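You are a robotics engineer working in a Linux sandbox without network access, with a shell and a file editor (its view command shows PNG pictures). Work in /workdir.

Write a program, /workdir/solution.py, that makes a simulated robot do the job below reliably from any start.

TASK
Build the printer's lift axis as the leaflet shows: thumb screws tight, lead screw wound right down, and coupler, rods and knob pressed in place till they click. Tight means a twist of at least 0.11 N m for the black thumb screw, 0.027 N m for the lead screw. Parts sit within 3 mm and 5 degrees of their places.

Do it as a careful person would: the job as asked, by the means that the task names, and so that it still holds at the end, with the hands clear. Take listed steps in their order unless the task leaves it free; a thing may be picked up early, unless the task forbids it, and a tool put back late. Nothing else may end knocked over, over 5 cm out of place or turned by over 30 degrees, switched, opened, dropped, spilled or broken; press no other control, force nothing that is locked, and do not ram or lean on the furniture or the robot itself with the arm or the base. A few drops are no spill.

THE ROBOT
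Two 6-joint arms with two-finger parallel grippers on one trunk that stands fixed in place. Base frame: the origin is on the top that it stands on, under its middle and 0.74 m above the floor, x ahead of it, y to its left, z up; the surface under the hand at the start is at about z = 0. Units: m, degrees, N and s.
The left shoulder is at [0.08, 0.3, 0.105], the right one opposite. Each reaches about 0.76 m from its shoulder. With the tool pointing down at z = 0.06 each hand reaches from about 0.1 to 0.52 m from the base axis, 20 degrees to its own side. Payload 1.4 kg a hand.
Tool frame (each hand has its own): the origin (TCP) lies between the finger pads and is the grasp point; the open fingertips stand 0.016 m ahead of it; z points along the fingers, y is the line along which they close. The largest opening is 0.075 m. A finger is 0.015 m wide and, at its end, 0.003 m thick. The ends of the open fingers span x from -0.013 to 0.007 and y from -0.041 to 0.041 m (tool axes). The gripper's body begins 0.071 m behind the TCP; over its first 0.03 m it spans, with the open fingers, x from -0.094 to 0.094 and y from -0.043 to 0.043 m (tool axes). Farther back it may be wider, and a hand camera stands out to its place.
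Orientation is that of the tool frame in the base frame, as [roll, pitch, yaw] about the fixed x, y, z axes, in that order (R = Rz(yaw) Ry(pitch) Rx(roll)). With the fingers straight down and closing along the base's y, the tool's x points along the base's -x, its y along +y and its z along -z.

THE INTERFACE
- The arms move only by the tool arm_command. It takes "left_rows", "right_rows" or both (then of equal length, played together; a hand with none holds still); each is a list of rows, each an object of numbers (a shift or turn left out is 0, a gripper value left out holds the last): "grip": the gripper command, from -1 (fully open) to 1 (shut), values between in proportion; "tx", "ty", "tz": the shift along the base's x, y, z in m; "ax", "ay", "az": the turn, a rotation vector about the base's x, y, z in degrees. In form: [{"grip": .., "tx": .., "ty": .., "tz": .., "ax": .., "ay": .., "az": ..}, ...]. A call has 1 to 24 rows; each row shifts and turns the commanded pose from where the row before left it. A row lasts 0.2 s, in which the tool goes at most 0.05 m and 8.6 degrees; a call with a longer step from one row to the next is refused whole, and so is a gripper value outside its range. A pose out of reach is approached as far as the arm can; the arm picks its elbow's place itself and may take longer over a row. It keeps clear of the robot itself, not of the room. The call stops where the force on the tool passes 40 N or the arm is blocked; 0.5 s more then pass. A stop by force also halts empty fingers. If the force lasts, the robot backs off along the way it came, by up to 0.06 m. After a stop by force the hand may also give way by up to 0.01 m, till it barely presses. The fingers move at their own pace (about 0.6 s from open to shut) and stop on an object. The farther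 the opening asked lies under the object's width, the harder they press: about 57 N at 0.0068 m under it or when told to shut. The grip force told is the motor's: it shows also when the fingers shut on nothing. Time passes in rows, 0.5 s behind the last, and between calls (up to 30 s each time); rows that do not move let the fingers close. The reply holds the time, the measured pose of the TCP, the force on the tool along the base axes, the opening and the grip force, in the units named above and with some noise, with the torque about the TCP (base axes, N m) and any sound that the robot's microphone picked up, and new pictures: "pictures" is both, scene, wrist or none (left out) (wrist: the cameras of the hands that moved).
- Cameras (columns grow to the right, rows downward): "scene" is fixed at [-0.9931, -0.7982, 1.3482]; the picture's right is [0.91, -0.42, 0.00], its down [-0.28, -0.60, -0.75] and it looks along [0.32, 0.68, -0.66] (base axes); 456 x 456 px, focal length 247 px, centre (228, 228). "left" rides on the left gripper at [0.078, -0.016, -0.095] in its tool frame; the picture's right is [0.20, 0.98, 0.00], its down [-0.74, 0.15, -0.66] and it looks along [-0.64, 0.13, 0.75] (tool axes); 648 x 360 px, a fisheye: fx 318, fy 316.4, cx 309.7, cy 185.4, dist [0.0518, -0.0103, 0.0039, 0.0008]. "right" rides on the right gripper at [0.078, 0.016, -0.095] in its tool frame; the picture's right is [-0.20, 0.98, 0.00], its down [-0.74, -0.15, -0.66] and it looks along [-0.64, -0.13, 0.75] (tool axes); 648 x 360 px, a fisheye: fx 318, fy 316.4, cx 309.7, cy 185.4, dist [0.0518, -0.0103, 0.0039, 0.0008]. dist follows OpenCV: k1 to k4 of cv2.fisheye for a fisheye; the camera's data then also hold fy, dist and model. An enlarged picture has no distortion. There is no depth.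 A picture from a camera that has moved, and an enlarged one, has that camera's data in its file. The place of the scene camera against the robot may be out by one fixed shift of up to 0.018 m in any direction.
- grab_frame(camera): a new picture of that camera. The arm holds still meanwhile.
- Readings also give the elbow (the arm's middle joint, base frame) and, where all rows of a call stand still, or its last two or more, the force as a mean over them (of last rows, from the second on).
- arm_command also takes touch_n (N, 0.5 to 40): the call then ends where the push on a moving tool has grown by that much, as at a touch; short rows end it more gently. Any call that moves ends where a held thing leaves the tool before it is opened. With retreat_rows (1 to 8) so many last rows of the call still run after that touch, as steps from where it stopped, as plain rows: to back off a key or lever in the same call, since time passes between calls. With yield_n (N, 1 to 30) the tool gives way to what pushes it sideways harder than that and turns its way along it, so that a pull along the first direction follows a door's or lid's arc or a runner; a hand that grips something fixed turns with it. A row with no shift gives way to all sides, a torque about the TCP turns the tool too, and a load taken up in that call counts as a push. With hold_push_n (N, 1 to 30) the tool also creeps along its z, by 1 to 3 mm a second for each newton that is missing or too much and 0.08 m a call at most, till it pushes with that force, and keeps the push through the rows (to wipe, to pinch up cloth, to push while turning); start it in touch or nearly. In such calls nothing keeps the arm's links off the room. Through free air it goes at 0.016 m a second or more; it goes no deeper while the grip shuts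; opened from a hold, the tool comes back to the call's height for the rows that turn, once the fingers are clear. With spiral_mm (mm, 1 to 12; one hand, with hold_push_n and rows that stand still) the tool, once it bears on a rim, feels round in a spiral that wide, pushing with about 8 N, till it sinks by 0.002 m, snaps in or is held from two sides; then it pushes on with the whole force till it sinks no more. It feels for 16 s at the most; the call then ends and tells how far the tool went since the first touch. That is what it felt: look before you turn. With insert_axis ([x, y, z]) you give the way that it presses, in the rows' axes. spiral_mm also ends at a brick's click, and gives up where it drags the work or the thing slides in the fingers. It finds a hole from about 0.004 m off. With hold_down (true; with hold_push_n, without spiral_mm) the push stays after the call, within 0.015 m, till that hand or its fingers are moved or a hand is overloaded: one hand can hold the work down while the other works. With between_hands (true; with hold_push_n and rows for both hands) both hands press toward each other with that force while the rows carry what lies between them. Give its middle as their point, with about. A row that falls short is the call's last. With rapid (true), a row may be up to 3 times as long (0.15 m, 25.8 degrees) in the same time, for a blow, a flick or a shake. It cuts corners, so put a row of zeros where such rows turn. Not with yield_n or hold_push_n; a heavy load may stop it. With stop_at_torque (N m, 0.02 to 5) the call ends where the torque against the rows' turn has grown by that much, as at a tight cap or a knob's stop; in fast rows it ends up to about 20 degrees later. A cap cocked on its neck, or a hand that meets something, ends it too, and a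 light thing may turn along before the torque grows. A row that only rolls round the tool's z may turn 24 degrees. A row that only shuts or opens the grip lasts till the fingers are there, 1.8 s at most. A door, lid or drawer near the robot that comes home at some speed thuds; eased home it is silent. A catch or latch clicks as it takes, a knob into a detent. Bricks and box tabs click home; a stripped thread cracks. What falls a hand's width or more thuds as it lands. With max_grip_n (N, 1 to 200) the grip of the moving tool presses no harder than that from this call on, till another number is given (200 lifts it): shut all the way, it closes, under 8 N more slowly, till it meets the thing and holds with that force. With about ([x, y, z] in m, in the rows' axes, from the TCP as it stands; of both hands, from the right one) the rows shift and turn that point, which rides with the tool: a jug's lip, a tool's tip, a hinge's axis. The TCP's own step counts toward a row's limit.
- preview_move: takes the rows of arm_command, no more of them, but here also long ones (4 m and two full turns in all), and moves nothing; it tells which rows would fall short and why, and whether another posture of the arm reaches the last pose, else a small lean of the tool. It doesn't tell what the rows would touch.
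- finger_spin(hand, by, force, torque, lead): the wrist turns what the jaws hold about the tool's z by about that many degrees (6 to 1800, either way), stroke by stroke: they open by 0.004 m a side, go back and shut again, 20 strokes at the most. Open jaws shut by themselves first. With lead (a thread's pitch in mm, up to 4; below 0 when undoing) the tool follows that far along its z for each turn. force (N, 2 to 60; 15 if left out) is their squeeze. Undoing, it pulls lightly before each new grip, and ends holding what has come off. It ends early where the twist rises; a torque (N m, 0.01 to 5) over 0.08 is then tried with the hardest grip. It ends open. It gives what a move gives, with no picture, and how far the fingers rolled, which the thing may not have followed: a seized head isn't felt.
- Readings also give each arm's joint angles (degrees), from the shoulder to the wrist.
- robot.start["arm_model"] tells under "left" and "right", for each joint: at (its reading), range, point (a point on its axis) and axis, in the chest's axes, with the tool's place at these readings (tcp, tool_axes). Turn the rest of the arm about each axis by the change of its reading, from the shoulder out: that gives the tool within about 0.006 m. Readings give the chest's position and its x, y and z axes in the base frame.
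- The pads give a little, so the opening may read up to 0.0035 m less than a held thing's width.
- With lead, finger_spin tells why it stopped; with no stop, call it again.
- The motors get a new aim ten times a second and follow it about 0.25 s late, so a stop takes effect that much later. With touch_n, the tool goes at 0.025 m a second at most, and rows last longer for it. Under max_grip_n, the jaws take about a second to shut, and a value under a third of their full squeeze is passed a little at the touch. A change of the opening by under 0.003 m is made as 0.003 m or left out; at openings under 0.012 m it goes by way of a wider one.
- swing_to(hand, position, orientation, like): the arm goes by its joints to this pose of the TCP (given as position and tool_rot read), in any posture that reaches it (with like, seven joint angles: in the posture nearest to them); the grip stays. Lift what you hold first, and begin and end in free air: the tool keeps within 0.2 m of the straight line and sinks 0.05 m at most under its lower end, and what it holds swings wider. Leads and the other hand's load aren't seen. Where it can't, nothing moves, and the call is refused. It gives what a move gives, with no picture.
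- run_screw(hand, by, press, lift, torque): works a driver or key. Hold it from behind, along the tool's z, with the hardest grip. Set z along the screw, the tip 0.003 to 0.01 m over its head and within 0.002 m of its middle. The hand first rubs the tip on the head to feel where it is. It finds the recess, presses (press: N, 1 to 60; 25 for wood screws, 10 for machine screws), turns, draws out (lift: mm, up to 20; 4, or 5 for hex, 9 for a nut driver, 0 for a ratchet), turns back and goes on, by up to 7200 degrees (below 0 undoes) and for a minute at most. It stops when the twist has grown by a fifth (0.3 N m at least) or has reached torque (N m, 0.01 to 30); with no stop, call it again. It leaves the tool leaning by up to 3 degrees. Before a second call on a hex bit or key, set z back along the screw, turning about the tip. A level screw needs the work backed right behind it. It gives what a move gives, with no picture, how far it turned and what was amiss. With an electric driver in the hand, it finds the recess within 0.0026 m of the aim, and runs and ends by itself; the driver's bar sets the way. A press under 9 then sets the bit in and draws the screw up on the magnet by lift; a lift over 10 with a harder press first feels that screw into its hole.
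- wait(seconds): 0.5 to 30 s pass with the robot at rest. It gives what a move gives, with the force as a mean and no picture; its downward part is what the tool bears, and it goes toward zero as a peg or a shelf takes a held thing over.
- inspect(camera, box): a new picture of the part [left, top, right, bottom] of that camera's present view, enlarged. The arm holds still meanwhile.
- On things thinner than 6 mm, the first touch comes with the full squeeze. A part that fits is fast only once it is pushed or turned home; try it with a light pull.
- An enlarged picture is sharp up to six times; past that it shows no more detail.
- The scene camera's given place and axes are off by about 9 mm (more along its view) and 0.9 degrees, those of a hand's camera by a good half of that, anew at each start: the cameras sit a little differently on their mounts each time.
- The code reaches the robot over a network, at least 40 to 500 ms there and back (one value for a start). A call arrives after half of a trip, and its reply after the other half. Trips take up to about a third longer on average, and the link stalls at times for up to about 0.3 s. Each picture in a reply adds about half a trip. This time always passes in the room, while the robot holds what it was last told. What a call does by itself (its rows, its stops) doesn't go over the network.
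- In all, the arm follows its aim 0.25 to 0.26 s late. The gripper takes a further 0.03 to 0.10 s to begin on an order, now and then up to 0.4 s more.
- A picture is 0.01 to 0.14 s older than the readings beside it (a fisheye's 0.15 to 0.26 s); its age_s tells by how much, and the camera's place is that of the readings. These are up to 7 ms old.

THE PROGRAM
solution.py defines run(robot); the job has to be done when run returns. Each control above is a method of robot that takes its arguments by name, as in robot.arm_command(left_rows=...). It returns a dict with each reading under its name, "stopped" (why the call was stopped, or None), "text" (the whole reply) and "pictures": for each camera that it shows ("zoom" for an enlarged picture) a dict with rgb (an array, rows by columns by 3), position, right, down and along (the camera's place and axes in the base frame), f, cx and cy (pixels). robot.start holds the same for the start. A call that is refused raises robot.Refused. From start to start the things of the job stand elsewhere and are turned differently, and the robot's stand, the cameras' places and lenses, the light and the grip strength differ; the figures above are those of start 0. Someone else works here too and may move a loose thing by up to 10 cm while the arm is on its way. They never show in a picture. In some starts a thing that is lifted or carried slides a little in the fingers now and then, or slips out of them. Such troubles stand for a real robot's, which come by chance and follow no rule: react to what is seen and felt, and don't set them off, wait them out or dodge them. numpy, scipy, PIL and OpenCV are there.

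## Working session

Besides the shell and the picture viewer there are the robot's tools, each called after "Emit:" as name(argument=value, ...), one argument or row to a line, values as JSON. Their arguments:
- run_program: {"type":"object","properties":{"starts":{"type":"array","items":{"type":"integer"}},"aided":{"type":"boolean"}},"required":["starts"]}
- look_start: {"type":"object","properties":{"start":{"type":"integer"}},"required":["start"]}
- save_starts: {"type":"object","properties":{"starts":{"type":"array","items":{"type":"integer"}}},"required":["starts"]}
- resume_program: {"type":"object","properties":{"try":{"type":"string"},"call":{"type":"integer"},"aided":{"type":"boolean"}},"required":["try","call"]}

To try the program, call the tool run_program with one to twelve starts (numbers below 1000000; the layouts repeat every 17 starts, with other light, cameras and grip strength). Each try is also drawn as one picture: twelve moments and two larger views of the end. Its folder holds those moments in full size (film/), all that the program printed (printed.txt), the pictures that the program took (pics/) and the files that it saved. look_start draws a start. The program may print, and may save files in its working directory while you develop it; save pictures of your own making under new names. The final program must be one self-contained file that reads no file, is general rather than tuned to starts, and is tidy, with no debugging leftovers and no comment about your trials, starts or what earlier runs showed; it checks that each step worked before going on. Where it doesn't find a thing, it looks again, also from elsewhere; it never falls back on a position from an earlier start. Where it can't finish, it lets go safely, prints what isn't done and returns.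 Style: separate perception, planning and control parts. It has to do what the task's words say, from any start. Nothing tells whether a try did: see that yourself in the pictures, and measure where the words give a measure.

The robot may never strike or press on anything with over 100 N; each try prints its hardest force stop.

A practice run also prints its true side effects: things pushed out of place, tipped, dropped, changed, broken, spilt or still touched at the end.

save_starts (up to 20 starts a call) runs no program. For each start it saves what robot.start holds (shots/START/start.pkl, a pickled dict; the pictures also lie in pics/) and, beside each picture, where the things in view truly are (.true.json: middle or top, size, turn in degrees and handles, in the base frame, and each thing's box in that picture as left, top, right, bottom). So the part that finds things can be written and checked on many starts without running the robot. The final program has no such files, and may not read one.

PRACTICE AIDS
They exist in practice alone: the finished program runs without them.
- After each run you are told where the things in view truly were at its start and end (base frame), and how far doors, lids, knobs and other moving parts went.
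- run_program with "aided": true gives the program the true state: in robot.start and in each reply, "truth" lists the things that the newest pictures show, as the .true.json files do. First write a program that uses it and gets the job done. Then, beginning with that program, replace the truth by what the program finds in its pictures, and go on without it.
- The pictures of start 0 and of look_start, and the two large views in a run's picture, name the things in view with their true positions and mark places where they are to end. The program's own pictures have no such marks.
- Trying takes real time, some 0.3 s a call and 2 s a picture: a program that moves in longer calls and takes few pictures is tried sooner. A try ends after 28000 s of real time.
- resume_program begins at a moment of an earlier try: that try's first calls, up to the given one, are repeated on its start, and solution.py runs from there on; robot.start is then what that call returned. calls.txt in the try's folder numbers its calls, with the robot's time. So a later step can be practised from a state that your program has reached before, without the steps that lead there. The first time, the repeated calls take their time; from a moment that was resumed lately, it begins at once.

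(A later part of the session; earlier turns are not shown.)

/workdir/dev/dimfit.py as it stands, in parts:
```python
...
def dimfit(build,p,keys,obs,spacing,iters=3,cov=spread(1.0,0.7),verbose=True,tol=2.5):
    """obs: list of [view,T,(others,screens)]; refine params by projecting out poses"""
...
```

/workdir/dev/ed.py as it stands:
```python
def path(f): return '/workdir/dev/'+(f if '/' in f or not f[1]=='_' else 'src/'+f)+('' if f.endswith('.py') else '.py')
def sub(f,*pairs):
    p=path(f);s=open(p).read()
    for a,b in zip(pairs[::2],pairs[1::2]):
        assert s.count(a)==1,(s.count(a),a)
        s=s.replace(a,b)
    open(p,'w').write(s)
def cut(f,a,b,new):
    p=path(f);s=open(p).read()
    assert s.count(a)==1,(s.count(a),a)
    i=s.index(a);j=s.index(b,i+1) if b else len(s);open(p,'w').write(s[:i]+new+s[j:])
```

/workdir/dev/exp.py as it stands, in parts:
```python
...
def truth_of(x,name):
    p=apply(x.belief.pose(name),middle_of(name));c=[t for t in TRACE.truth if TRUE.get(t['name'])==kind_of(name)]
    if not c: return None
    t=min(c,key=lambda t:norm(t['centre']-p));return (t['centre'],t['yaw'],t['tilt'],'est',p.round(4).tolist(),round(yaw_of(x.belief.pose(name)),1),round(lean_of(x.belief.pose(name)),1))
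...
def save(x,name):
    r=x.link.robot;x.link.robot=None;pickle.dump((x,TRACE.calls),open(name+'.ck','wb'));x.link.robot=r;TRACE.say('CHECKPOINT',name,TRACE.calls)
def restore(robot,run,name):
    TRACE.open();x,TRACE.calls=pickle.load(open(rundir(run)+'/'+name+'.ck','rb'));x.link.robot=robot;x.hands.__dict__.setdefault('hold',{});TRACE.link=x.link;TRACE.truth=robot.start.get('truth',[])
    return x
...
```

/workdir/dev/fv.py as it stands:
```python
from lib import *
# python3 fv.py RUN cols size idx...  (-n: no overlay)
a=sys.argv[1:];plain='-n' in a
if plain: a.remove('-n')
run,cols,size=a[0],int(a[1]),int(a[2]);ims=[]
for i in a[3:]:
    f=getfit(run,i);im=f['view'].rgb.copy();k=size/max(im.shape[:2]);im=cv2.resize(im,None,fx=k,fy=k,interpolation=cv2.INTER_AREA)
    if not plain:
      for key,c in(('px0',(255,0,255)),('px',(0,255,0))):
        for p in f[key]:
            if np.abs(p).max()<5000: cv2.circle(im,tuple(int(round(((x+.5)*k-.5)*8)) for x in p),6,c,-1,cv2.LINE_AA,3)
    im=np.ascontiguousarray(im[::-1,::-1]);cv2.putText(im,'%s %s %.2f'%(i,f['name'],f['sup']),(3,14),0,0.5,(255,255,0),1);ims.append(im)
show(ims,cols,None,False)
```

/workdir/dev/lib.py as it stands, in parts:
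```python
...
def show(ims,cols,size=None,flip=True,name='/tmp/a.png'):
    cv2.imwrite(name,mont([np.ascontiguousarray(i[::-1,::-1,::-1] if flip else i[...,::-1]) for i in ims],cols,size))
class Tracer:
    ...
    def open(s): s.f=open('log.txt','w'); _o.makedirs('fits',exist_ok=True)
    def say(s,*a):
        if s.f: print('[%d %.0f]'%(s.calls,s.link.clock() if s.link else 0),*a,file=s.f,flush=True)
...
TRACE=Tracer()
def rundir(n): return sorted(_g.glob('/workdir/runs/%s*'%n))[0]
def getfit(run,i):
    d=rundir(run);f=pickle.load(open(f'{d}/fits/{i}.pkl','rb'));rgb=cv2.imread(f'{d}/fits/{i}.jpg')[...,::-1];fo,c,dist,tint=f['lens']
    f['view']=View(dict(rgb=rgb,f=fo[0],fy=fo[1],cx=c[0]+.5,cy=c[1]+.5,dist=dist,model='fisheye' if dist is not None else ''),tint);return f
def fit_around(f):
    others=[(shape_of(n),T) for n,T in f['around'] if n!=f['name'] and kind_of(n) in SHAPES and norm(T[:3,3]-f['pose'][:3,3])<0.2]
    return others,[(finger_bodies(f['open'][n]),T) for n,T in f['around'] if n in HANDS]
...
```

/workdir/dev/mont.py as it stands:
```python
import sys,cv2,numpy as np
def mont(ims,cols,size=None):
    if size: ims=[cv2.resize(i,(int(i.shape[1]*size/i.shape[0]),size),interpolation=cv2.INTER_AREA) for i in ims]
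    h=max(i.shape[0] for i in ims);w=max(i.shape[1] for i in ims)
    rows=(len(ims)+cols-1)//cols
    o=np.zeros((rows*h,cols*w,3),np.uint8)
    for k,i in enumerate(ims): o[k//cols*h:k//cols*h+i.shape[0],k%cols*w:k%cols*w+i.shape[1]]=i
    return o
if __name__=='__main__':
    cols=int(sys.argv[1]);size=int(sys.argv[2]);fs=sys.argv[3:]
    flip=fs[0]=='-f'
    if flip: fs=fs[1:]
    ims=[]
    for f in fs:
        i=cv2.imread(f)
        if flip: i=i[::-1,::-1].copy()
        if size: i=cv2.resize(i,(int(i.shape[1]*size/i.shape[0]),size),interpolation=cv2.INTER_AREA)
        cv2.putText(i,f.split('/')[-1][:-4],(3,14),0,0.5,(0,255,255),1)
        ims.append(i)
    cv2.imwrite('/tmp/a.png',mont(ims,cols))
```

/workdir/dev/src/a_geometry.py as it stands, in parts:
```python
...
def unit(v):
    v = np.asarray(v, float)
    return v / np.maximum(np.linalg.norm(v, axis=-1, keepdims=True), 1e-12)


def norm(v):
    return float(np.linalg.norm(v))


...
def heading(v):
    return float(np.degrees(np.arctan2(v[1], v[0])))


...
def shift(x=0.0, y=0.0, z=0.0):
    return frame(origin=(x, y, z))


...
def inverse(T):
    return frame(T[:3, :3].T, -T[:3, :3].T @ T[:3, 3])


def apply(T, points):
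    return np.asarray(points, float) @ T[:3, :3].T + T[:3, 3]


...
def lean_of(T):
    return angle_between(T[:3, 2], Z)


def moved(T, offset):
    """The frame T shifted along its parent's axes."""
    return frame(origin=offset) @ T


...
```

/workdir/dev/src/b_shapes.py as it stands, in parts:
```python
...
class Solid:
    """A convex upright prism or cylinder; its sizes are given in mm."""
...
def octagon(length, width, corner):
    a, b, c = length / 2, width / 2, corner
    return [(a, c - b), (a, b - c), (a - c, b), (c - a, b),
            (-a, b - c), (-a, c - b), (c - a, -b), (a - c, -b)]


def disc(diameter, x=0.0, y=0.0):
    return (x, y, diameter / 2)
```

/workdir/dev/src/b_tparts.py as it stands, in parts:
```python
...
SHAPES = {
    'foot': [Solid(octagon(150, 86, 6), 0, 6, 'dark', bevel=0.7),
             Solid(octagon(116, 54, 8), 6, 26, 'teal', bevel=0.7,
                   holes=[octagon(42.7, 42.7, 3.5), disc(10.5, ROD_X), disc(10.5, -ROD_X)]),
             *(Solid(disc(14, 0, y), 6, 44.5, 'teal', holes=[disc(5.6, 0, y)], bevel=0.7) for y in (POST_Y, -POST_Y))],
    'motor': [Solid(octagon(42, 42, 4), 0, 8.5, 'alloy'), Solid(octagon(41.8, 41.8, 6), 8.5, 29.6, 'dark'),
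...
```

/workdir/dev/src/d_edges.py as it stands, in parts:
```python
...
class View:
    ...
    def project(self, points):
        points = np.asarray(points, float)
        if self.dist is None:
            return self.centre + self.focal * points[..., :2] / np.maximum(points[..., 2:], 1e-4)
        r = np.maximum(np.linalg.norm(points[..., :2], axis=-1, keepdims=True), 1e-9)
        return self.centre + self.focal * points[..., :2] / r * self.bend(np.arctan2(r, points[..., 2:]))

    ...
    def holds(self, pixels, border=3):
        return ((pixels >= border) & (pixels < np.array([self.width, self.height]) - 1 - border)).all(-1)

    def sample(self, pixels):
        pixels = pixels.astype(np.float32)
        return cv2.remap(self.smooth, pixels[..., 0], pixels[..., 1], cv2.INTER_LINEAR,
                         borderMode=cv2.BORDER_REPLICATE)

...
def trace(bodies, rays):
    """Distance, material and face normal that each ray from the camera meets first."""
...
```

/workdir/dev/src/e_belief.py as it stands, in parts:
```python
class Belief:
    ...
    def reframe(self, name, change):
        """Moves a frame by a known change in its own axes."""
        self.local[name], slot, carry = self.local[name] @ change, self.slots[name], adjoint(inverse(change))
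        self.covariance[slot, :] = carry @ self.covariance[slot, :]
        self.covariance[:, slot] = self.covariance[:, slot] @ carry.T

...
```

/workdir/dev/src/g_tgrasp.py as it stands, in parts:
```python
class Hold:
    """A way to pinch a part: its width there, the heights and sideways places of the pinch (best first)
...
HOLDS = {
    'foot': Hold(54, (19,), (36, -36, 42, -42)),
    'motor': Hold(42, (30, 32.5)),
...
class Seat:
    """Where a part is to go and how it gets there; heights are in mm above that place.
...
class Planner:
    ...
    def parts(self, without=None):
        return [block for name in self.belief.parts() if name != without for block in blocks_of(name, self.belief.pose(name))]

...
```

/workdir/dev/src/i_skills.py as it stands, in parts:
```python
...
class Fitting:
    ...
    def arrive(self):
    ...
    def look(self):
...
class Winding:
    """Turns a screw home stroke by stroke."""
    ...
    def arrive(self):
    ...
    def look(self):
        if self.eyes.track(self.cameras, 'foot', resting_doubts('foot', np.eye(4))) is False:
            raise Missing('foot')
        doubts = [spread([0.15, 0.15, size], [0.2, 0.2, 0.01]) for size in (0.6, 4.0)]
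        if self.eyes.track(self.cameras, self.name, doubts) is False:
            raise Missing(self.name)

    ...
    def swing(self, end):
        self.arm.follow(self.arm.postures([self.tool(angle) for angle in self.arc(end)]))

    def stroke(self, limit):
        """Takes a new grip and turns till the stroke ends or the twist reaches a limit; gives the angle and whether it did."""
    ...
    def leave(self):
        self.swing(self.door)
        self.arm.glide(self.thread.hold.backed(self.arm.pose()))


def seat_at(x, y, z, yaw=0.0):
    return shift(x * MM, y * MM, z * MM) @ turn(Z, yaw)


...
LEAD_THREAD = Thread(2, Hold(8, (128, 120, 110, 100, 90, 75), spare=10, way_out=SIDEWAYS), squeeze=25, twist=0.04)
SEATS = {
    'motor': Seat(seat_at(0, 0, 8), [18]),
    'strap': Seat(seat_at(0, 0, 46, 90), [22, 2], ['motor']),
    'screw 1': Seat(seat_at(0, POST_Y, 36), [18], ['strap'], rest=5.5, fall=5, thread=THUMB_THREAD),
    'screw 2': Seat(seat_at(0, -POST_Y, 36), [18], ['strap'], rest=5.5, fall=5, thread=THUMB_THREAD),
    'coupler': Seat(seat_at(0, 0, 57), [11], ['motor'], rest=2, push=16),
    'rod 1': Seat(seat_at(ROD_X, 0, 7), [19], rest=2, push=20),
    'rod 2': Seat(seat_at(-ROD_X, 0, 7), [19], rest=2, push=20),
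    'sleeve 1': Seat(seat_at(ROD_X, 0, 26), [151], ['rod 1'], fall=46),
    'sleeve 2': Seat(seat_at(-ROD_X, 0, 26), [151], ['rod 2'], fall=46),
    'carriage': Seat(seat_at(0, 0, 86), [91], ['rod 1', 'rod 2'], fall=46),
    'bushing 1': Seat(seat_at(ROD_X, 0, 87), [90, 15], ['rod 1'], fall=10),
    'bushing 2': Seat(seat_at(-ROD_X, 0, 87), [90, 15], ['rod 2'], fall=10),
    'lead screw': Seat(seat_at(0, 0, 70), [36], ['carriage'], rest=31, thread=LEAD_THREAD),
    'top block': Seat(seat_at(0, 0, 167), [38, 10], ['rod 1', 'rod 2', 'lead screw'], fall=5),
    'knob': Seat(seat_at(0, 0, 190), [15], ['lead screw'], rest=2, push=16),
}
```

View /workdir/runs/030_start3/film.png

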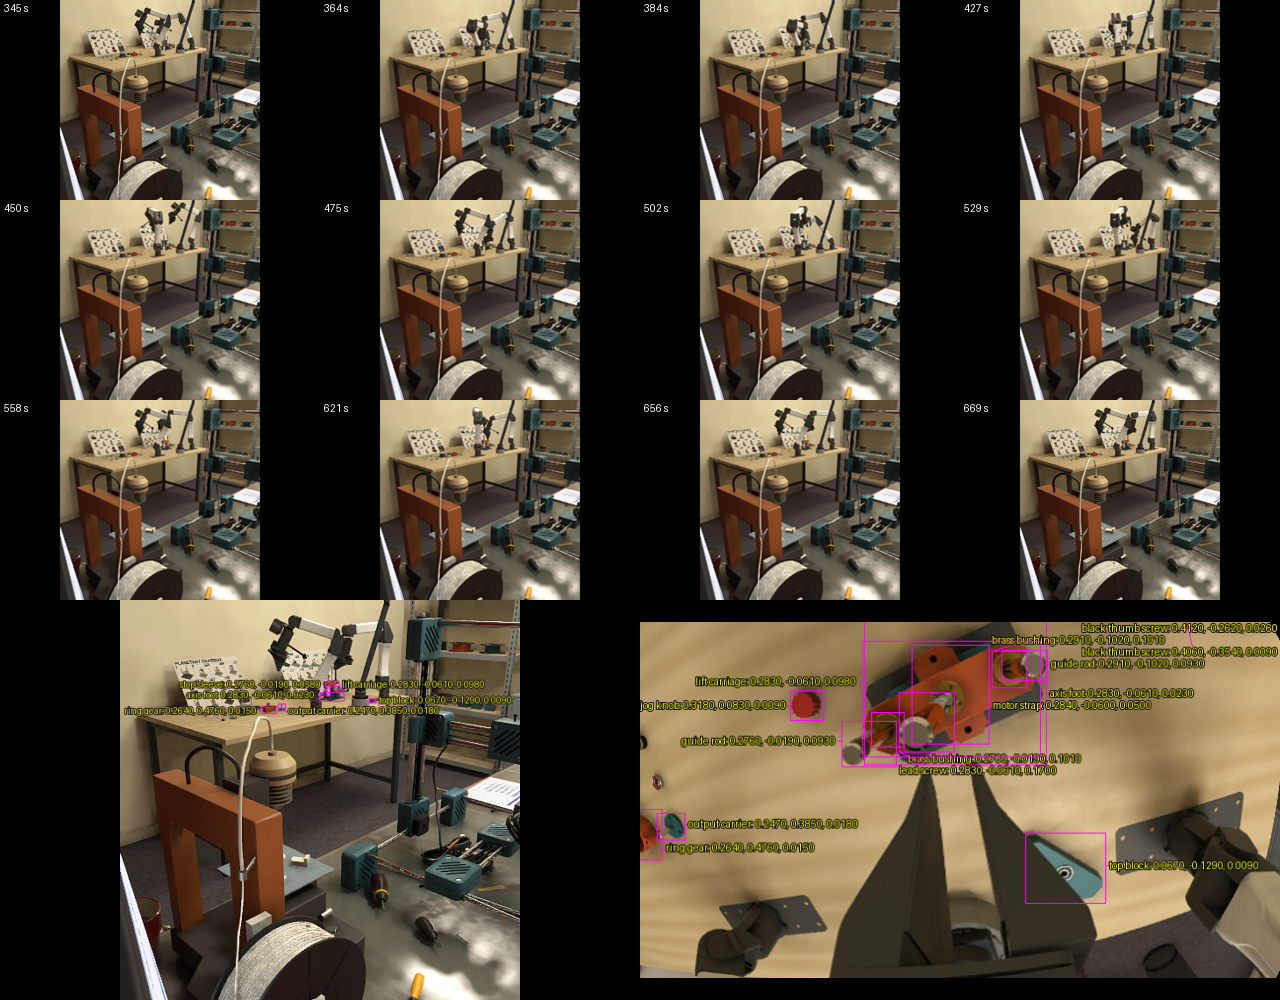

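```bash
cd /workdir/dev; cat dimfit.py | head -50; grep -c "foot sup" ../runs/030_start3/log.txt
```

```text
from lib import *
def dimfit(build,p,keys,obs,spacing,iters=3,cov=spread(1.0,0.7),verbose=True,tol=2.5):
    """obs: list of [view,T,(others,screens)]; refine params by projecting out poses"""
    for it in range(iters):
        S=build(p);H=np.zeros((len(keys),)*2);g=np.zeros(len(keys));sup=[]
        for o in obs:
            v=o[0];ex=o[2] if len(o)>2 else ((),())
            f=fit_edges(v,lambda T:visible_outline(S,T,spacing,*ex),o[1],cov,search=False);o[1]=T=f.pose;sup.append(f.support)
            if f.support<0.3: continue
            ol=visible_outline(S,T,spacing,*ex);px,n,J,u=edge_motion(v,ol,T);ol,px,n,J=ol.select(u),px[u],n[u],J[u]
            scale=v.focal[0]/norm(T[:3,3])*MM
            pl,sc,_=edge_scores(v,ol,px,n,max(6,2*tol*scale))
            w=tol*scale*(0.6**it)
            pull=sc*np.exp(-0.5*(pl/max(w,1))**2);b=pull.argmax(1);r=pl[np.arange(len(b)),b];s=pull.max(1);W=ol.weight*s/(s+0.15)/(1+(r/(0.3*scale+0.3*w))**2)/scale**2
            eye=inverse(T)[:3,3];K=[]
            from scipy.spatial import cKDTree
            for k in keys:
                q=dict(p);q[k]+=0.05;S2=build(q)
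                E=[s.edges(eye,spacing/3) for s in S2];P2=np.vstack([e[0] for e in E]);T2=np.vstack([e[1] for e in E])
                _,ii=cKDTree(np.c_[P2,T2*0.01]).query(np.c_[ol.points,ol.tangents*0.01])
                E=[s.edges(eye,spacing/3) for s in S];P1=np.vstack([e[0] for e in E]);T1=np.vstack([e[1] for e in E])
                _,jj=cKDTree(np.c_[P1,T1*0.01]).query(np.c_[ol.points,ol.tangents*0.01])
                d=P2[ii]-P1[jj];d-=ol.tangents*(d*ol.tangents).sum(1)[:,None];d[np.linalg.norm(d,axis=1)>0.12*MM]=0
                K.append((J[:,:3]*d).sum(1)/0.05)
            K=np.array(K).T
            A=J.T@(J*W[:,None])+np.linalg.inv(cov)*1e-2;B=J.T@(K*W[:,None]);Ai=np.linalg.inv(A)
            H+=K.T@(K*W[:,None])-B.T@Ai@B;g+=K.T@(W*r)-B.T@Ai@(J.T@(W*r))
        d=np.linalg.solve(H+np.eye(len(keys))*0.5,g)
        for k,x in zip(keys,d): p[k]+=float(np.clip(x,-2,2))
        if verbose: print(it,'sup %.2f'%np.mean(sup),{k:round(p[k],2) for k in keys})
    return sup
9
```

```bash
cd /workdir/dev; sed -i 's/,search=False//; s/ol,px,n,J=ol.select(u),px\[u\],n\[u\],J\[u\]/ol,px,n,J=ol.select(u),px[u],n[u],J[u][:,:6]/' dimfit.py; cat > /tmp/d.py <<'E'
import sys;sys.path.insert(0,'/workdir/dev')
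from dimfit import *
import re
obs=[]
for run in ('030_start3','028_start5','028_start12','028_start6'):
    for m in re.finditer(r'fit#(\d+) \w+ foot sup (\S+)',open(rundir(run)+'/log.txt').read()):
        f=getfit(run,m.group(1))
        if f['sup']>0.65 and norm(f['pose'][:3,3])<0.36: obs.append([f['view'],f['pose'],fit_around(f)])
print(len(obs));obs=obs[::2]
def build(p): return [Solid(octagon(p['L'], p['W'], 6), 0, p['z1'], 'dark', bevel=0.7),
             Solid(octagon(p['l'], p['w'], 8), p['z1'], p['z2'], 'teal', bevel=0.7,
                   holes=[octagon(42.7, 42.7, 3.5), disc(p['h'], p['x']), disc(p['h'], -p['x'])]),
             *(Solid(disc(14, 0, y), p['z1'], p['z3'], 'teal', holes=[disc(5.6, 0, y)], bevel=0.7) for y in (p['y'], -p['y']))]
p=dict(L=150,W=86,l=116,w=54,z1=6,z2=26,z3=44.5,h=10.5,x=42,y=31)
dimfit(build,p,['W','l','w','z1','z2','z3','h','x','y'],obs,0.003,iters=4,tol=1.5)
E
time python3 /tmp/d.py
```

```text
42
0 sup 0.86 {'W': 86.06, 'l': 116.04, 'w': 54.26, 'z1': 6.06, 'z2': 26.14, 'z3': 43.81, 'h': 10.22, 'x': 41.83, 'y': 30.93}
1 sup 0.87 {'W': 86.12, 'l': 116.08, 'w': 54.32, 'z1': 5.99, 'z2': 26.07, 'z3': 43.52, 'h': 9.99, 'x': 41.8, 'y': 30.94}
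2 sup 0.88 {'W': 86.17, 'l': 116.11, 'w': 54.35, 'z1': 5.88, 'z2': 25.95, 'z3': 43.35, 'h': 9.96, 'x': 41.81, 'y': 30.96}
3 sup 0.88 {'W': 86.21, 'l': 116.14, 'w': 54.36, 'z1': 5.71, 'z2': 25.78, 'z3': 43.16, 'h': 9.96, 'x': 41.81, 'y': 30.98}
real	0m9.603s
user	0m17.609s
sys	0m0.184s
```

```bash
cd /workdir/dev; python3 - <<'E'
from ed import *
sub('b_tparts',"octagon(150, 86, 6), 0, 6,","octagon(150, 86, 6), 2, 8,","octagon(116, 54, 8), 6, 26,","octagon(116, 54.2, 8), 8, 28,","disc(10.5, ROD_X), disc(10.5, -ROD_X)","disc(10.1, ROD_X), disc(10.1, -ROD_X)","6, 44.5, 'teal'","8, 45.4, 'teal'")
cut('i_skills',"SEATS = {",None,"""SEATS = {
    'motor': Seat(seat_at(0, 0, 8), [20]),
    'strap': Seat(seat_at(0, 0, 46, 90), [22, 2], ['motor']),
    'screw 1': Seat(seat_at(0, POST_Y, 36.7), [17.5], ['strap'], rest=5.3, fall=5, thread=THUMB_THREAD),
    'screw 2': Seat(seat_at(0, -POST_Y, 36.7), [17.5], ['strap'], rest=5.3, fall=5, thread=THUMB_THREAD),
    'coupler': Seat(seat_at(0, 0, 57.5), [10.5], ['motor'], rest=2, push=16),
    'rod 1': Seat(seat_at(ROD_X, 0, 8), [20], rest=2, push=20),
    'rod 2': Seat(seat_at(-ROD_X, 0, 8), [20], rest=2, push=20),
    'sleeve 1': Seat(seat_at(ROD_X, 0, 28), [150], ['rod 1'], fall=46),
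    'sleeve 2': Seat(seat_at(-ROD_X, 0, 28), [150], ['rod 2'], fall=46),
    'carriage': Seat(seat_at(0, 0, 88), [90], ['rod 1', 'rod 2'], fall=46),
    'bushing 1': Seat(seat_at(ROD_X, 0, 89), [89, 15], ['rod 1'], fall=10),
    'bushing 2': Seat(seat_at(-ROD_X, 0, 89), [89, 15], ['rod 2'], fall=10),
    'lead screw': Seat(seat_at(0, 0, 70.5), [37.5], ['carriage'], rest=32, thread=LEAD_THREAD),
    'top block': Seat(seat_at(0, 0, 168), [37.5, 10], ['rod 1', 'rod 2', 'lead screw'], fall=5),
    'knob': Seat(seat_at(0, 0, 191), [14.5], ['lead screw'], rest=2, push=16),
}
""")
sub('g_tgrasp',"Hold(54, (19,)","Hold(54, (21,)")
E
cat > ../solution.py <<'E'
import sys; sys.path.insert(0,'/workdir/dev')
from exp import *
@guarded
def run(robot):
    x=restore(robot,'030_start3','lead screw');b=x.belief
    b.reframe('foot',shift(z=-0.002))
    for n in b.parts():
        if b.parent[n]=='foot': b.local[n]=moved(b.local[n],0.002*Z)
    w=Winding(x.hands,'lead screw',SEATS['lead screw'])
    TRACE.say('plan',w.hand,w.angles,w.door,apply(w.grasp,PINCH),180-lean_of(w.grasp))
    w.arrive()
    for k in range(36):
        w.swing(w.angles[0])
        if k%2==0:
            w.look();TRACE.say('truth',truth_of(x,'lead screw'),truth_of(x,'carriage'))
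        w.stroke(0.2)
        if k==14: save(x,'half')
    w.leave();save(x,'wound')
E
```

```text
(no output)
```

Emit:
resume_program(
  try="030_start3",
  call=475,
  aided=true,
)

```text
start 3: the program ran to its end; ended at 1441 s after 431 calls; force stops 0; side effects: none; picture: runs/031_start3/film.png
truly, at the start (base frame, m): axis foot middle [0.283, -0.061, 0.023], turned -80.0 degrees; lift motor middle [0.391, 0.055, 0.03], turned -92.0 degrees; motor strap middle [0.255, 0.181, 0.004], turned -116.0 degrees; stop sleeve middle [0.231, -0.181, 0.03], turned -173.0 degrees; stop sleeve middle [0.191, 0.071, 0.03], turned -48.0 degrees; brass bushing middle [0.386, -0.072, 0.012], turned 156.0 degrees; lift carriage middle [0.284, -0.264, 0.01], turned -143.0 degrees; top block middle [0.067, -0.129, 0.009], turned -137.0 degrees; black thumb screw middle [0.412, -0.262, 0.026], turned 90.0 degrees; guide rod middle [0.412, -0.136, 0.09], turned 90.0 degrees; black thumb screw middle [0.406, -0.354, 0.009], turned -76.0 degrees; guide rod middle [0.412, -0.178, 0.09], turned 90.0 degrees; shaft coupler middle [0.268, 0.073, 0.01], turned 39.0 degrees; lead screw middle [0.412, -0.22, 0.073], turned 90.0 degrees; jog knob middle [0.318, 0.083, 0.009], turned 126.0 degrees; filament drive wheel middle [0.38, 0.372, 0.009], turned 90.0 degrees
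truly, at the end (base frame, m): axis foot middle [0.283, -0.059, 0.023], turned -80.0 degrees; lift motor middle [0.284, -0.059, 0.038], turned -170.0 degrees; motor strap middle [0.283, -0.059, 0.05], turned 100.0 degrees; stop sleeve middle [0.275, -0.018, 0.058], turned 9.0 degrees; brass bushing middle [0.291, -0.1, 0.101], turned 105.0 degrees; stop sleeve middle [0.291, -0.1, 0.058], turned -114.0 degrees; brass bushing middle [0.275, -0.018, 0.101], turned 142.0 degrees; lift carriage middle [0.283, -0.059, 0.098], turned -79.0 degrees; top block middle [0.067, -0.129, 0.009], turned -137.0 degrees; black thumb screw middle [0.412, -0.262, 0.026], turned 90.0 degrees; guide rod middle [0.276, -0.018, 0.093], turned 85.0 degrees; black thumb screw middle [0.406, -0.354, 0.009], turned -76.0 degrees; guide rod middle [0.291, -0.1, 0.093], turned 115.0 degrees; lead screw middle [0.283, -0.059, 0.138], turned -4.0 degrees; jog knob middle [0.318, 0.083, 0.009], turned 126.0 degrees; leaflet middle [0.574, -0.119, 0.133], turned -93.0 degrees
```

```bash
cd /workdir; W=170 dev/lg 031_start3 | sed 's/name=lead screw//; s/, .est.*//' ; grep "fit#.*lead" runs/031_start3/log.txt | cut -c1-110 | awk 'NR%3==0'
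```

```text
[475 668] plan right [-230. -240. -250. -260. -270. -280. -290. -300. -310. -320. -330. -340. -350. -360. -370. -380. -390. -400.] -310.0 [0.   0.   0.09] 9.9999999999999
[489 686] truth ([0.284, -0.06, 0.17], -1.0, 0
[495 697] stroke  height=30.7601 turned=169.8333 twist=0.05 F=[-0.5 -1.2  3.2] miss=[ 0.1 -0.7  0.4]
[505 720] stroke  height=29.82 turned=169.2336 twist=0.03 F=[-0.5 -0.2  5.9] miss=[-1.2  1.2 -0.5]
[513 728] truth ([0.284, -0.06, 0.169], -29.0, 0
[519 743] stroke  height=28.8764 turned=169.3538 twist=0.02 F=[-0.5 -0.8  7.3] miss=[-2.   1.9 -1. ]
[528 756]   reply arm_command {'stop_at_torque': 0.2} stopped in row 17 (right hand): the torque grew by the amount asked; the commanded pose is now the measured one []
[528 763] stroke  height=28.3435 turned=95.915 twist=-0.02 F=[-0.2  0.6 -0.5] miss=[-3.6 -0.9  1.2]
[535 769] truth ([0.284, -0.06, 0.169], -36.0, 0
[541 785] stroke  height=26.848 turned=168.93 twist=-0.02 F=[-0.6 -2.6  5.9] miss=[-2.5  2.2 -0.8]
[551 806] stroke  height=25.907 turned=169.3937 twist=0.03 F=[-0.4 -1.5  6.3] miss=[-1.1  1.  -1.3]
[559 815] truth ([0.284, -0.059, 0.169], -45.0, 1
[565 830] stroke  height=25.5773 turned=169.1949 twist=0.01 F=[ 0.  -2.3  8.2] miss=[-2.3  1.4 -1.1]
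[574 843]   reply arm_command {'stop_at_torque': 0.2} stopped in row 15 (right hand): the torque grew by the amount asked; the commanded pose is now the measured one []
[574 848] stroke  height=25.1234 turned=81.7182 twist=0.01 F=[-0.1  0.5  0.1] miss=[-4.2 -1.9  1.2]
[581 854] truth ([0.284, -0.059, 0.169], -49.0, 1
[586 860]   reply arm_command {'stop_at_torque': 0.2} stopped in row 15 (right hand): the torque grew by the amount asked; the commanded pose is now the measured one []
[586 865] stroke  height=25.2125 turned=87.6418 twist=-0.04 F=[0.6 1.1 0.9] miss=[-3.2 -2.1  1.1]
[595 887] stroke  height=24.273 turned=169.1479 twist=0.03 F=[-0.2 -1.7  7.7] miss=[-2.9  1.3 -1.4]
[603 895] truth ([0.284, -0.059, 0.169], -53.0, 1
[609 911] stroke  height=23.075 turned=169.1428 twist=0.02 F=[ 0.  -0.8  8.5] miss=[-2.4  0.5 -1.4]
[619 934] stroke  height=22.1357 turned=169.1009 twist=0.03 F=[ 0.3 -1.2  6.5] miss=[-2.3  0.1 -1.5]
[627 942] truth ([0.284, -0.059, 0.169], -60.0, 0
[633 958] stroke  height=21.3942 turned=169.0207 twist=0.01 F=[-0.1 -0.6  7.8] miss=[-3.3  2.3 -1.7]
[643 981] stroke  height=20.4564 turned=168.8397 twist=0.03 F=[-1.7 -2.7  4.9] miss=[-3.2  2.2 -1.9]
[651 989] truth ([0.284, -0.059, 0.168], -68.0, 0
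[656 995]   reply arm_command {'stop_at_torque': 0.2} stopped in row 3 (right hand): the torque grew by the amount asked; the commanded pose is now the measured one []
[656 996] stroke  height=20.7059 turned=0.9457 twist=-0.01 F=[-0.2  0.5  0.7] miss=[ 1.3 -5.5  2.1]
[658 998] CHECKPOINT half 658
[665 1011] stroke  height=19.768 turned=168.8405 twist=-0.02 F=[-0.1 -1.7  6.7] miss=[-3.4  2.7 -1.9]
[673 1019] truth ([0.284, -0.058, 0.169], -69.0, 1
[679 1032] stroke  height=18.744 turned=168.5877 twist=0.0 F=[-0.9 -3.1  6.6] miss=[-3.5  2.9 -2.2]
[689 1055] stroke  height=17.8054 turned=168.9779 twist=0.03 F=[-0.5 -0.4  7.2] miss=[-4.1  2.8 -2.4]
[697 1064] truth ([0.283, -0.058, 0.169], -88.0, 1
[703 1076] stroke  height=16.7019 turned=168.478 twist=0.03 F=[-0.5 -0.7  7.9] miss=[-2.3  2.2 -2.6]
[713 1096] stroke  height=15.7661 turned=168.467 twist=0.02 F=[-0.5 -2.4  6.9] miss=[-2.2  1.9 -2.6]
[721 1105] truth ([0.284, -0.058, 0.168], -106.0, 1
[727 1118] stroke  height=15.1293 turned=168.5382 twist=0.03 F=[-1.  -0.4  7. ] miss=[-2.7  1.8 -2.7]
[737 1138] stroke  height=14.1947 turned=168.2751 twist=0.02 F=[-2.6  0.9  7.3] miss=[-2.6  1.8 -3.3]
[745 1147] truth ([0.284, -0.057, 0.168], -136.0, 2
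[751 1160] stroke  height=13.3804 turned=168.4156 twist=0.04 F=[-0.7 -1.7  7. ] miss=[-3.1  1.6 -3.5]
[761 1183] stroke  height=12.4418 turned=169.0248 twist=-0.02 F=[-1.1 -0.8  4.5] miss=[-2.4  1.  -4. ]
[769 1191] truth ([0.284, -0.057, 0.167], 157.0, 2
[775 1206] stroke  height=11.2425 turned=168.2652 twist=-0.01 F=[-0.9  0.   5. ] miss=[-2.9  0.5 -4.9]
[785 1229] stroke  height=10.3009 turned=169.6074 twist=-0.02 F=[-1.  -4.   2.9] miss=[-0.9 -0.8 -5.1]
[793 1238] truth ([0.285, -0.057, 0.165], 67.0, 2
[799 1250] stroke  height=9.9392 turned=168.9884 twist=0.03 F=[-0.8 -2.6  2.8] miss=[-0.4 -1.3 -5.6]
[809 1270] stroke  height=8.9963 turned=169.923 twist=0.06 F=[-0.8 -3.3  1.1] miss=[-0.1 -2.2 -6.2]
[816 1279] fit#61 right lead screw sup 0.34 n 88 surprise 2.1 BAD [ 0.4  0.5  0.1  0.1 -0.  -0. ]
[817 1279] truth ([0.284, -0.058, 0.159], -138.0, 0
[823 1290] stroke  height=7.6515 turned=169.4426 twist=-0.01 F=[-1.5 -1.6 -0.6] miss=[ 0.7 -2.8 -5.9]
[833 1310] stroke  height=6.7072 turned=170.1794 twist=0.02 F=[-1.5 -2.5 -0.8] miss=[ 0.5 -2.8 -3.9]
[841 1318] truth ([0.283, -0.059, 0.151], -117.0, 0
[847 1331] stroke  height=5.8538 turned=169.9527 twist=0.01 F=[-1.   0.5 -0.2] miss=[ 0.8 -2.8 -2.9]
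[857 1350] stroke  height=4.9111 turned=169.8364 twist=0.05 F=[-0.2 -0.4  0. ] miss=[ 0.  -1.7 -2.4]
[865 1359] truth ([0.283, -0.059, 0.144], -95.0, 0
[871 1371] stroke  height=4.0695 turned=169.911 twist=0.03 F=[-0.7 -1.2  0.2] miss=[ 0.3 -2.6 -2.8]
[881 1391] stroke  height=3.127 turned=169.7744 twist=0.06 F=[-0.8 -2.   0.2] miss=[ 0.7 -3.2 -2.5]
[889 1399] truth ([0.283, -0.059, 0.138], -4.0, 0
[895 1414] stroke  height=2.4689 turned=169.4378 twist=0.07 F=[-0.9 -0.4  2.5] miss=[ 0.8 -2.7 -1.7]
[902 1434] stroke  height=1.5278 turned=169.5258 twist=0.09 F=[-0.8 -1.   1. ] miss=[ 1.7 -3.4 -1.8]
[906 1441] CHECKPOINT wound 906
[488 686] fit#5 right lead screw sup 0.88 n 59 surprise 2.5  [-0.3 -0.2 -0.2  0.4 -0.4  0. ]
[513 728] fit#10 left lead screw sup 0.77 n 48 surprise 1.0  [-0.2 -0.1 -0.  -0.  -0.   0. ]
[558 815] fit#17 right lead screw sup 0.89 n 69 surprise 1.3  [-0.  -0.   0.7  0.2  0.  -0. ]
[581 854] fit#22 left lead screw sup 0.77 n 44 surprise 1.0  [ 0.   0.1 -0.   0.  -0.1 -0. ]
[626 942] fit#29 right lead screw sup 0.79 n 65 surprise 0.9  [ 0.1  0.   0.2 -0.1  0.2 -0. ]
[651 989] fit#34 left lead screw sup 0.80 n 46 surprise 0.2  [-0.1  0.   0.  -0.   0.   0. ]
[696 1064] fit#41 right lead screw sup 0.81 n 65 surprise 0.9  [ 0.  -0.1 -0.2 -0.2  0.1 -0. ]
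[721 1105] fit#46 left lead screw sup 0.89 n 46 surprise 0.8  [ 0.1  0.1  0.1 -0.1 -0.  -0. ]
[768 1191] fit#53 right lead screw sup 0.77 n 62 surprise 2.7  [ 0.3  0.1 -0.3  0.4 -0.4  0. ]
[793 1238] fit#58 left lead screw sup 0.90 n 42 surprise 1.0  [ 0.1  0.2  0.1 -0.  -0.1 -0. ]
[840 1318] fit#65 right lead screw sup 0.51 n 86 surprise 2.9  [ 0.4  0.6  0.4 -0.2  0.3 -0. ]
[865 1359] fit#70 left lead screw sup 0.56 n 57 surprise 1.1  [-0.  -0.  -0.2  0.   0.2  0. ]
```

```bash
cd /workdir/dev; grep "fit#.*lead" ../runs/031_start3/log.txt | cut -c1-60 | tail -8; python3 fv.py -n 031_start3 4 420 5 6 29 30 65 66 69 70
```

```text
[816 1279] fit#61 right lead screw sup 0.34 n 88 surprise 2.
[817 1279] fit#62 left lead screw sup 0.47 n 60 surprise 1.6
[840 1318] fit#65 right lead screw sup 0.51 n 86 surprise 2.
[841 1318] fit#66 left lead screw sup 0.52 n 66 surprise 0.7
[864 1359] fit#69 right lead screw sup 0.63 n 86 surprise 1.
[865 1359] fit#70 left lead screw sup 0.56 n 57 surprise 1.1
[888 1399] fit#73 right lead screw sup 0.64 n 84 surprise 0.
[889 1399] fit#74 left lead screw sup 0.55 n 56 surprise 0.6
```

View /tmp/a.png

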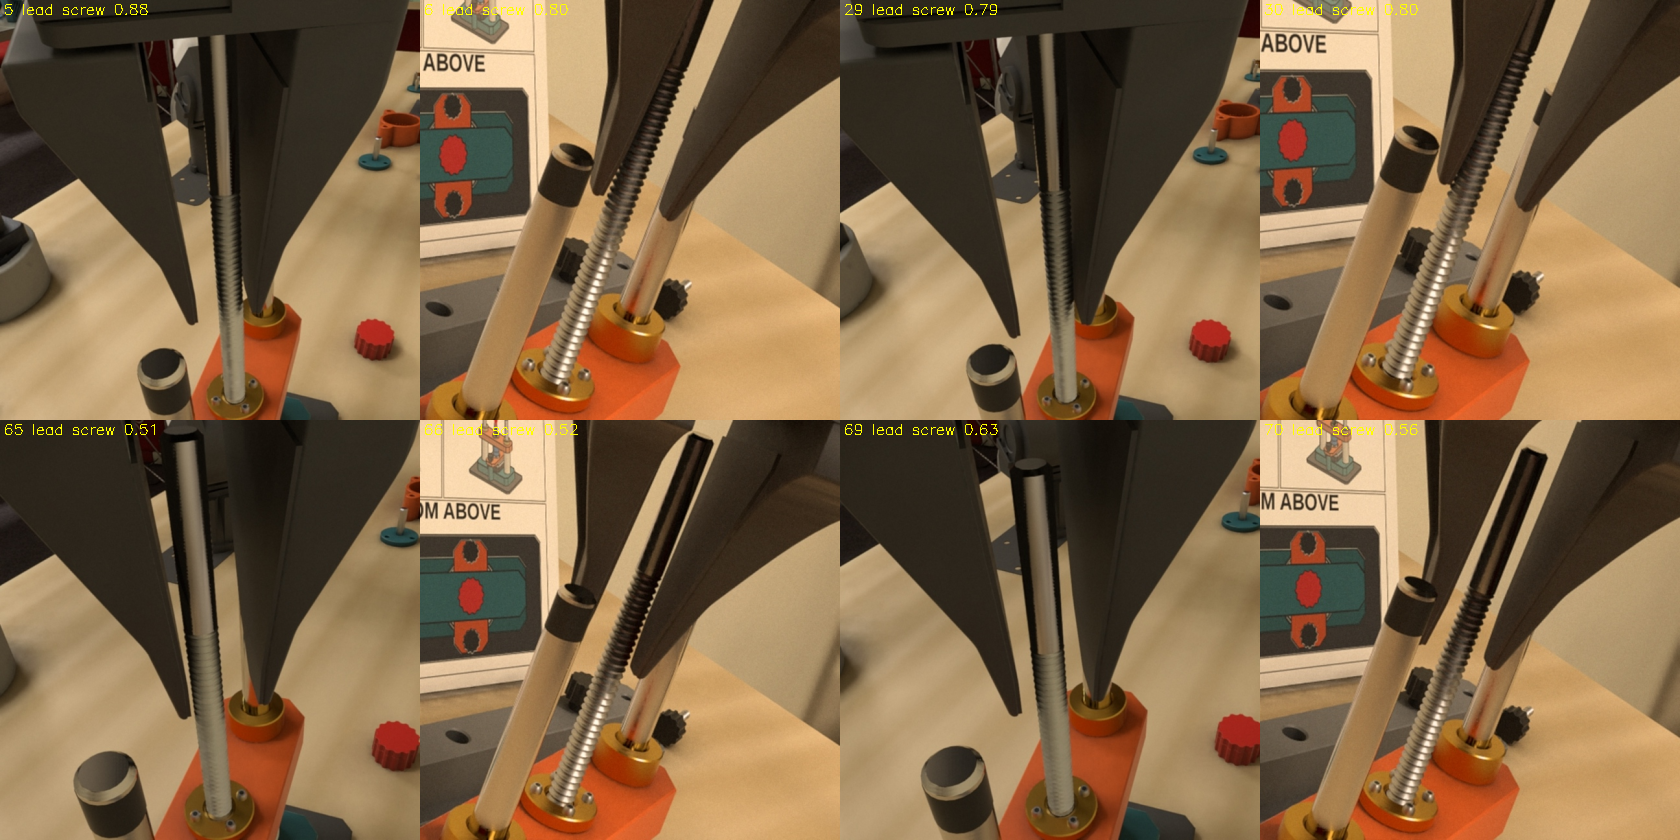

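```bash
cd /workdir/dev; cat > /tmp/t.py <<'E'
import sys;sys.path.insert(0,'/workdir/dev')
from lib import *
import re
def ripple(view,pose,heights,around):
    eye=inverse(pose)[:3,3];a=np.radians(heading(eye)+np.arange(-50,51,10))[:,None]
    P=apply(pose,np.stack(np.broadcast_arrays(0.0038*np.cos(a),0.0038*np.sin(a),heights),-1))
    px=view.project(P);light=np.log(view.sample(px).mean(-1)+10)
    seen=(trace([*around[0],*around[1]],unit(P.reshape(-1,3)))[0].reshape(light.shape)>np.linalg.norm(P,axis=-1)-0.002)&view.holds(px)
    wave=light*np.exp(2j*np.pi*heights/0.002);n=20
    k=lambda w:cv2.blur(cv2.blur(w,(n,1)),(n,1))
    s=np.hypot(k(wave.real),k(wave.imag));seen=cv2.erode(seen.astype(np.uint8),np.ones((3,2*n)))
    return (s*seen).sum(0)/np.maximum(seen.sum(0),1),seen.sum(0),light
out=[]
for run,ids in (('031_start3',(5,6,29,30,65,66,69,70,73,74)),('030_start3',[int(m) for m in re.findall(r'fit#(\d+) \w+ lead screw',open(rundir('030_start3')+'/log.txt').read())])):
  for i in ids:
    f=getfit(run,i);h=np.arange(0.06,0.135,0.0001)
    s,n,light=ripple(f['view'],f['pose'],h,fit_around(f))
    im=np.zeros((70,len(h),3),np.uint8);im[:22]=np.repeat(np.clip((light-2.3)*75,0,255),2,0)[...,None]
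    for x,(v,c) in enumerate(zip(s,n)): im[69-int(min(46,v*300)),x]=(0,255,0) if c>2 else (255,0,0)
    im[22:,::100]=90;cv2.putText(im,'%s %d'%(f['hand'],i),(660,40),0,0.4,(255,255,0),1);out.append(im)
cv2.imwrite('/tmp/a.png',cv2.resize(np.hstack([np.vstack(out[:len(out)//2]),np.vstack(out[len(out)//2:2*(len(out)//2)])])[...,::-1],None,fx=1.1,fy=1.4))
E
python3 /tmp/t.py
```

```text
(no output)
```

View /tmp/a.png

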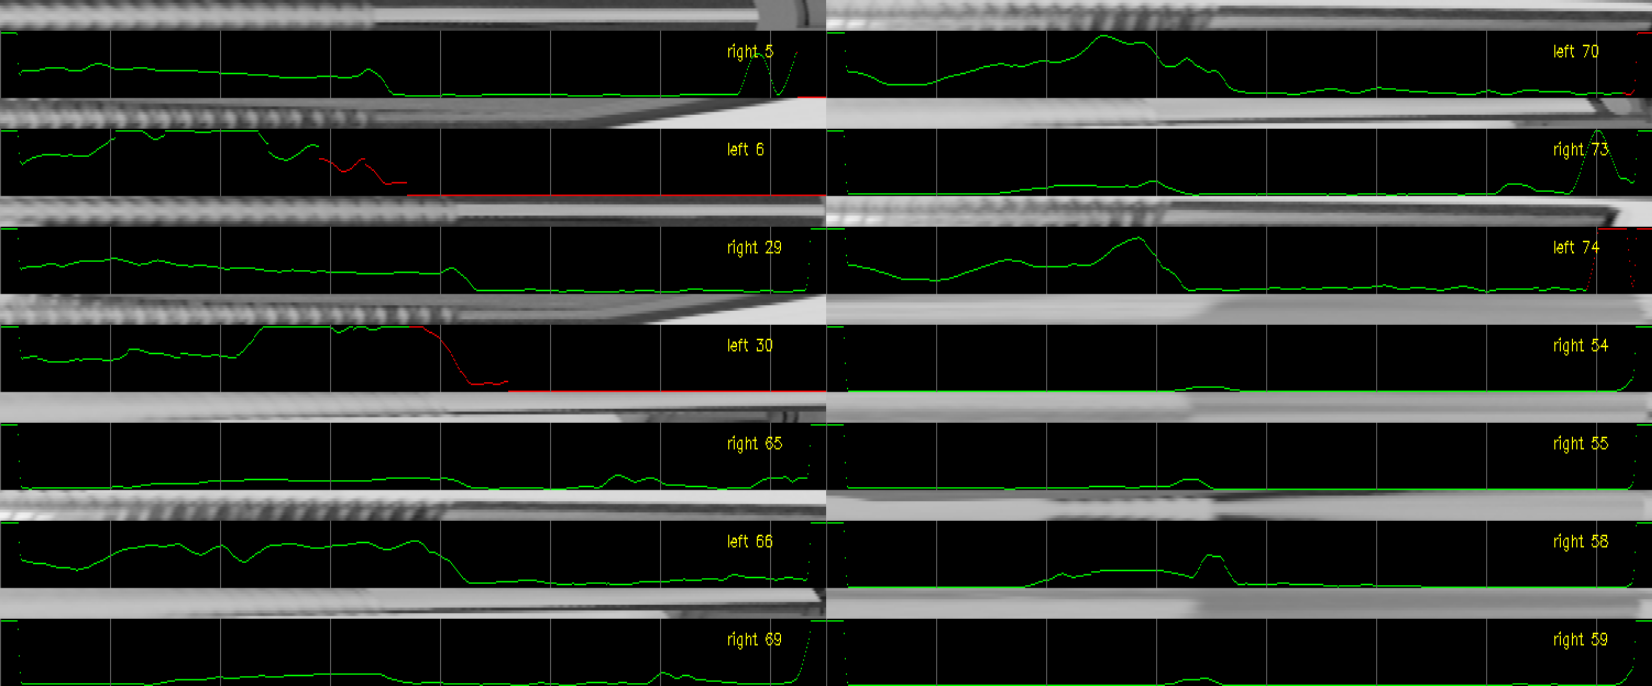

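```bash
cd /workdir; ls runs/007*; ls runs/007*/pics | head -40; sed -n 1,40p runs/007*/solution.py | cut -c1-200
```

```text
calls.txt
film
film.png
log.pkl
pics
printed.txt
solution.py
000_left.json
000_left.png
000_right.json
000_right.png
000_scene.json
000_scene.png
008_left.json
008_left.png
009_zoom.json
009_zoom.png
011_left.json
011_left.png
012_zoom.json
012_zoom.png
015_left.json
015_left.png
016_zoom.json
016_zoom.png
018_left.json
018_left.png
019_zoom.json
019_zoom.png
021_left.json
021_left.png
022_zoom.json
022_zoom.png
025_left.json
025_left.png
026_zoom.json
026_zoom.png
028_left.json
028_left.png
029_zoom.json
029_zoom.png
031_left.json
031_left.png
032_zoom.json
032_zoom.png
037_right.json
037_right.png
import sys; sys.path.insert(0,'/workdir/dev')
from base0 import *
def run(robot):
    b = Bot(robot); t0=time.time()
    for h in SIDE:
        p,R=b.pose(h)
        b.move(h,[0.36,p[1],0.16],DOWN)
        b.move(h,[0.33,p[1],0.22],rot(Y,-15)@DOWN)
    P=np.array([0.27,-0.16,0.14])
    b.move('left',[0.2,0.13,0.22],rot(Z,-60)@rot(Y,-55)@DOWN,joint=True)
    for yaw,g in ((20,-1),(65,-1),(110,-1),(155,-1),(110,0.7),(20,0.7),(-25,0.7),(-70,0.7)):
        b.move('right',P,rot(Z,yaw)@DOWN,joint=True,grip=g)
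        b.snap('left','full'); b.snap('left','g%d'%yaw,P+[0,0,0.09],0.14)
    b.move('right',[0.3,-0.4,0.15],rot(Z,-20)@rot(Y,0)@DOWN,joint=True,grip=-1)
    b.move('right',[0.3,-0.3,0.15],rot(Z,-30)@rot(Y,8)@DOWN,joint=True,grip=-1)
    for g in (-1,0,0.7,1):
        b.rows('right',[{'grip':g}])
        b.snap('right','full%.1f'%g)
        for box in ([110,130,340,360],[310,120,550,360],[220,110,420,230]):
            rep=robot.inspect(camera='right',box=box)
            b.log.append(dict(name='f%.1f'%g,h='right',pic=rep['pictures']['zoom'],state={k:v for k,v in b.last.items() if k not in('pictures','arm_model','text')}))
        print(g,b.last['right_gripper_width'],b.last['right_gripper_force'])
    b.dump(); print('wall',time.time()-t0,len(b.log))
```

```bash
cd /workdir/dev; python3 - <<'E'
from lib import *
d=rundir('007');ims=[cv2.imread(d+'/pics/%03d_zoom.png'%i)[...,::-1] for i in (9,12,16,19,22,26,29,32)]
show(ims,4,420)
E
```

```text
(no output)
```

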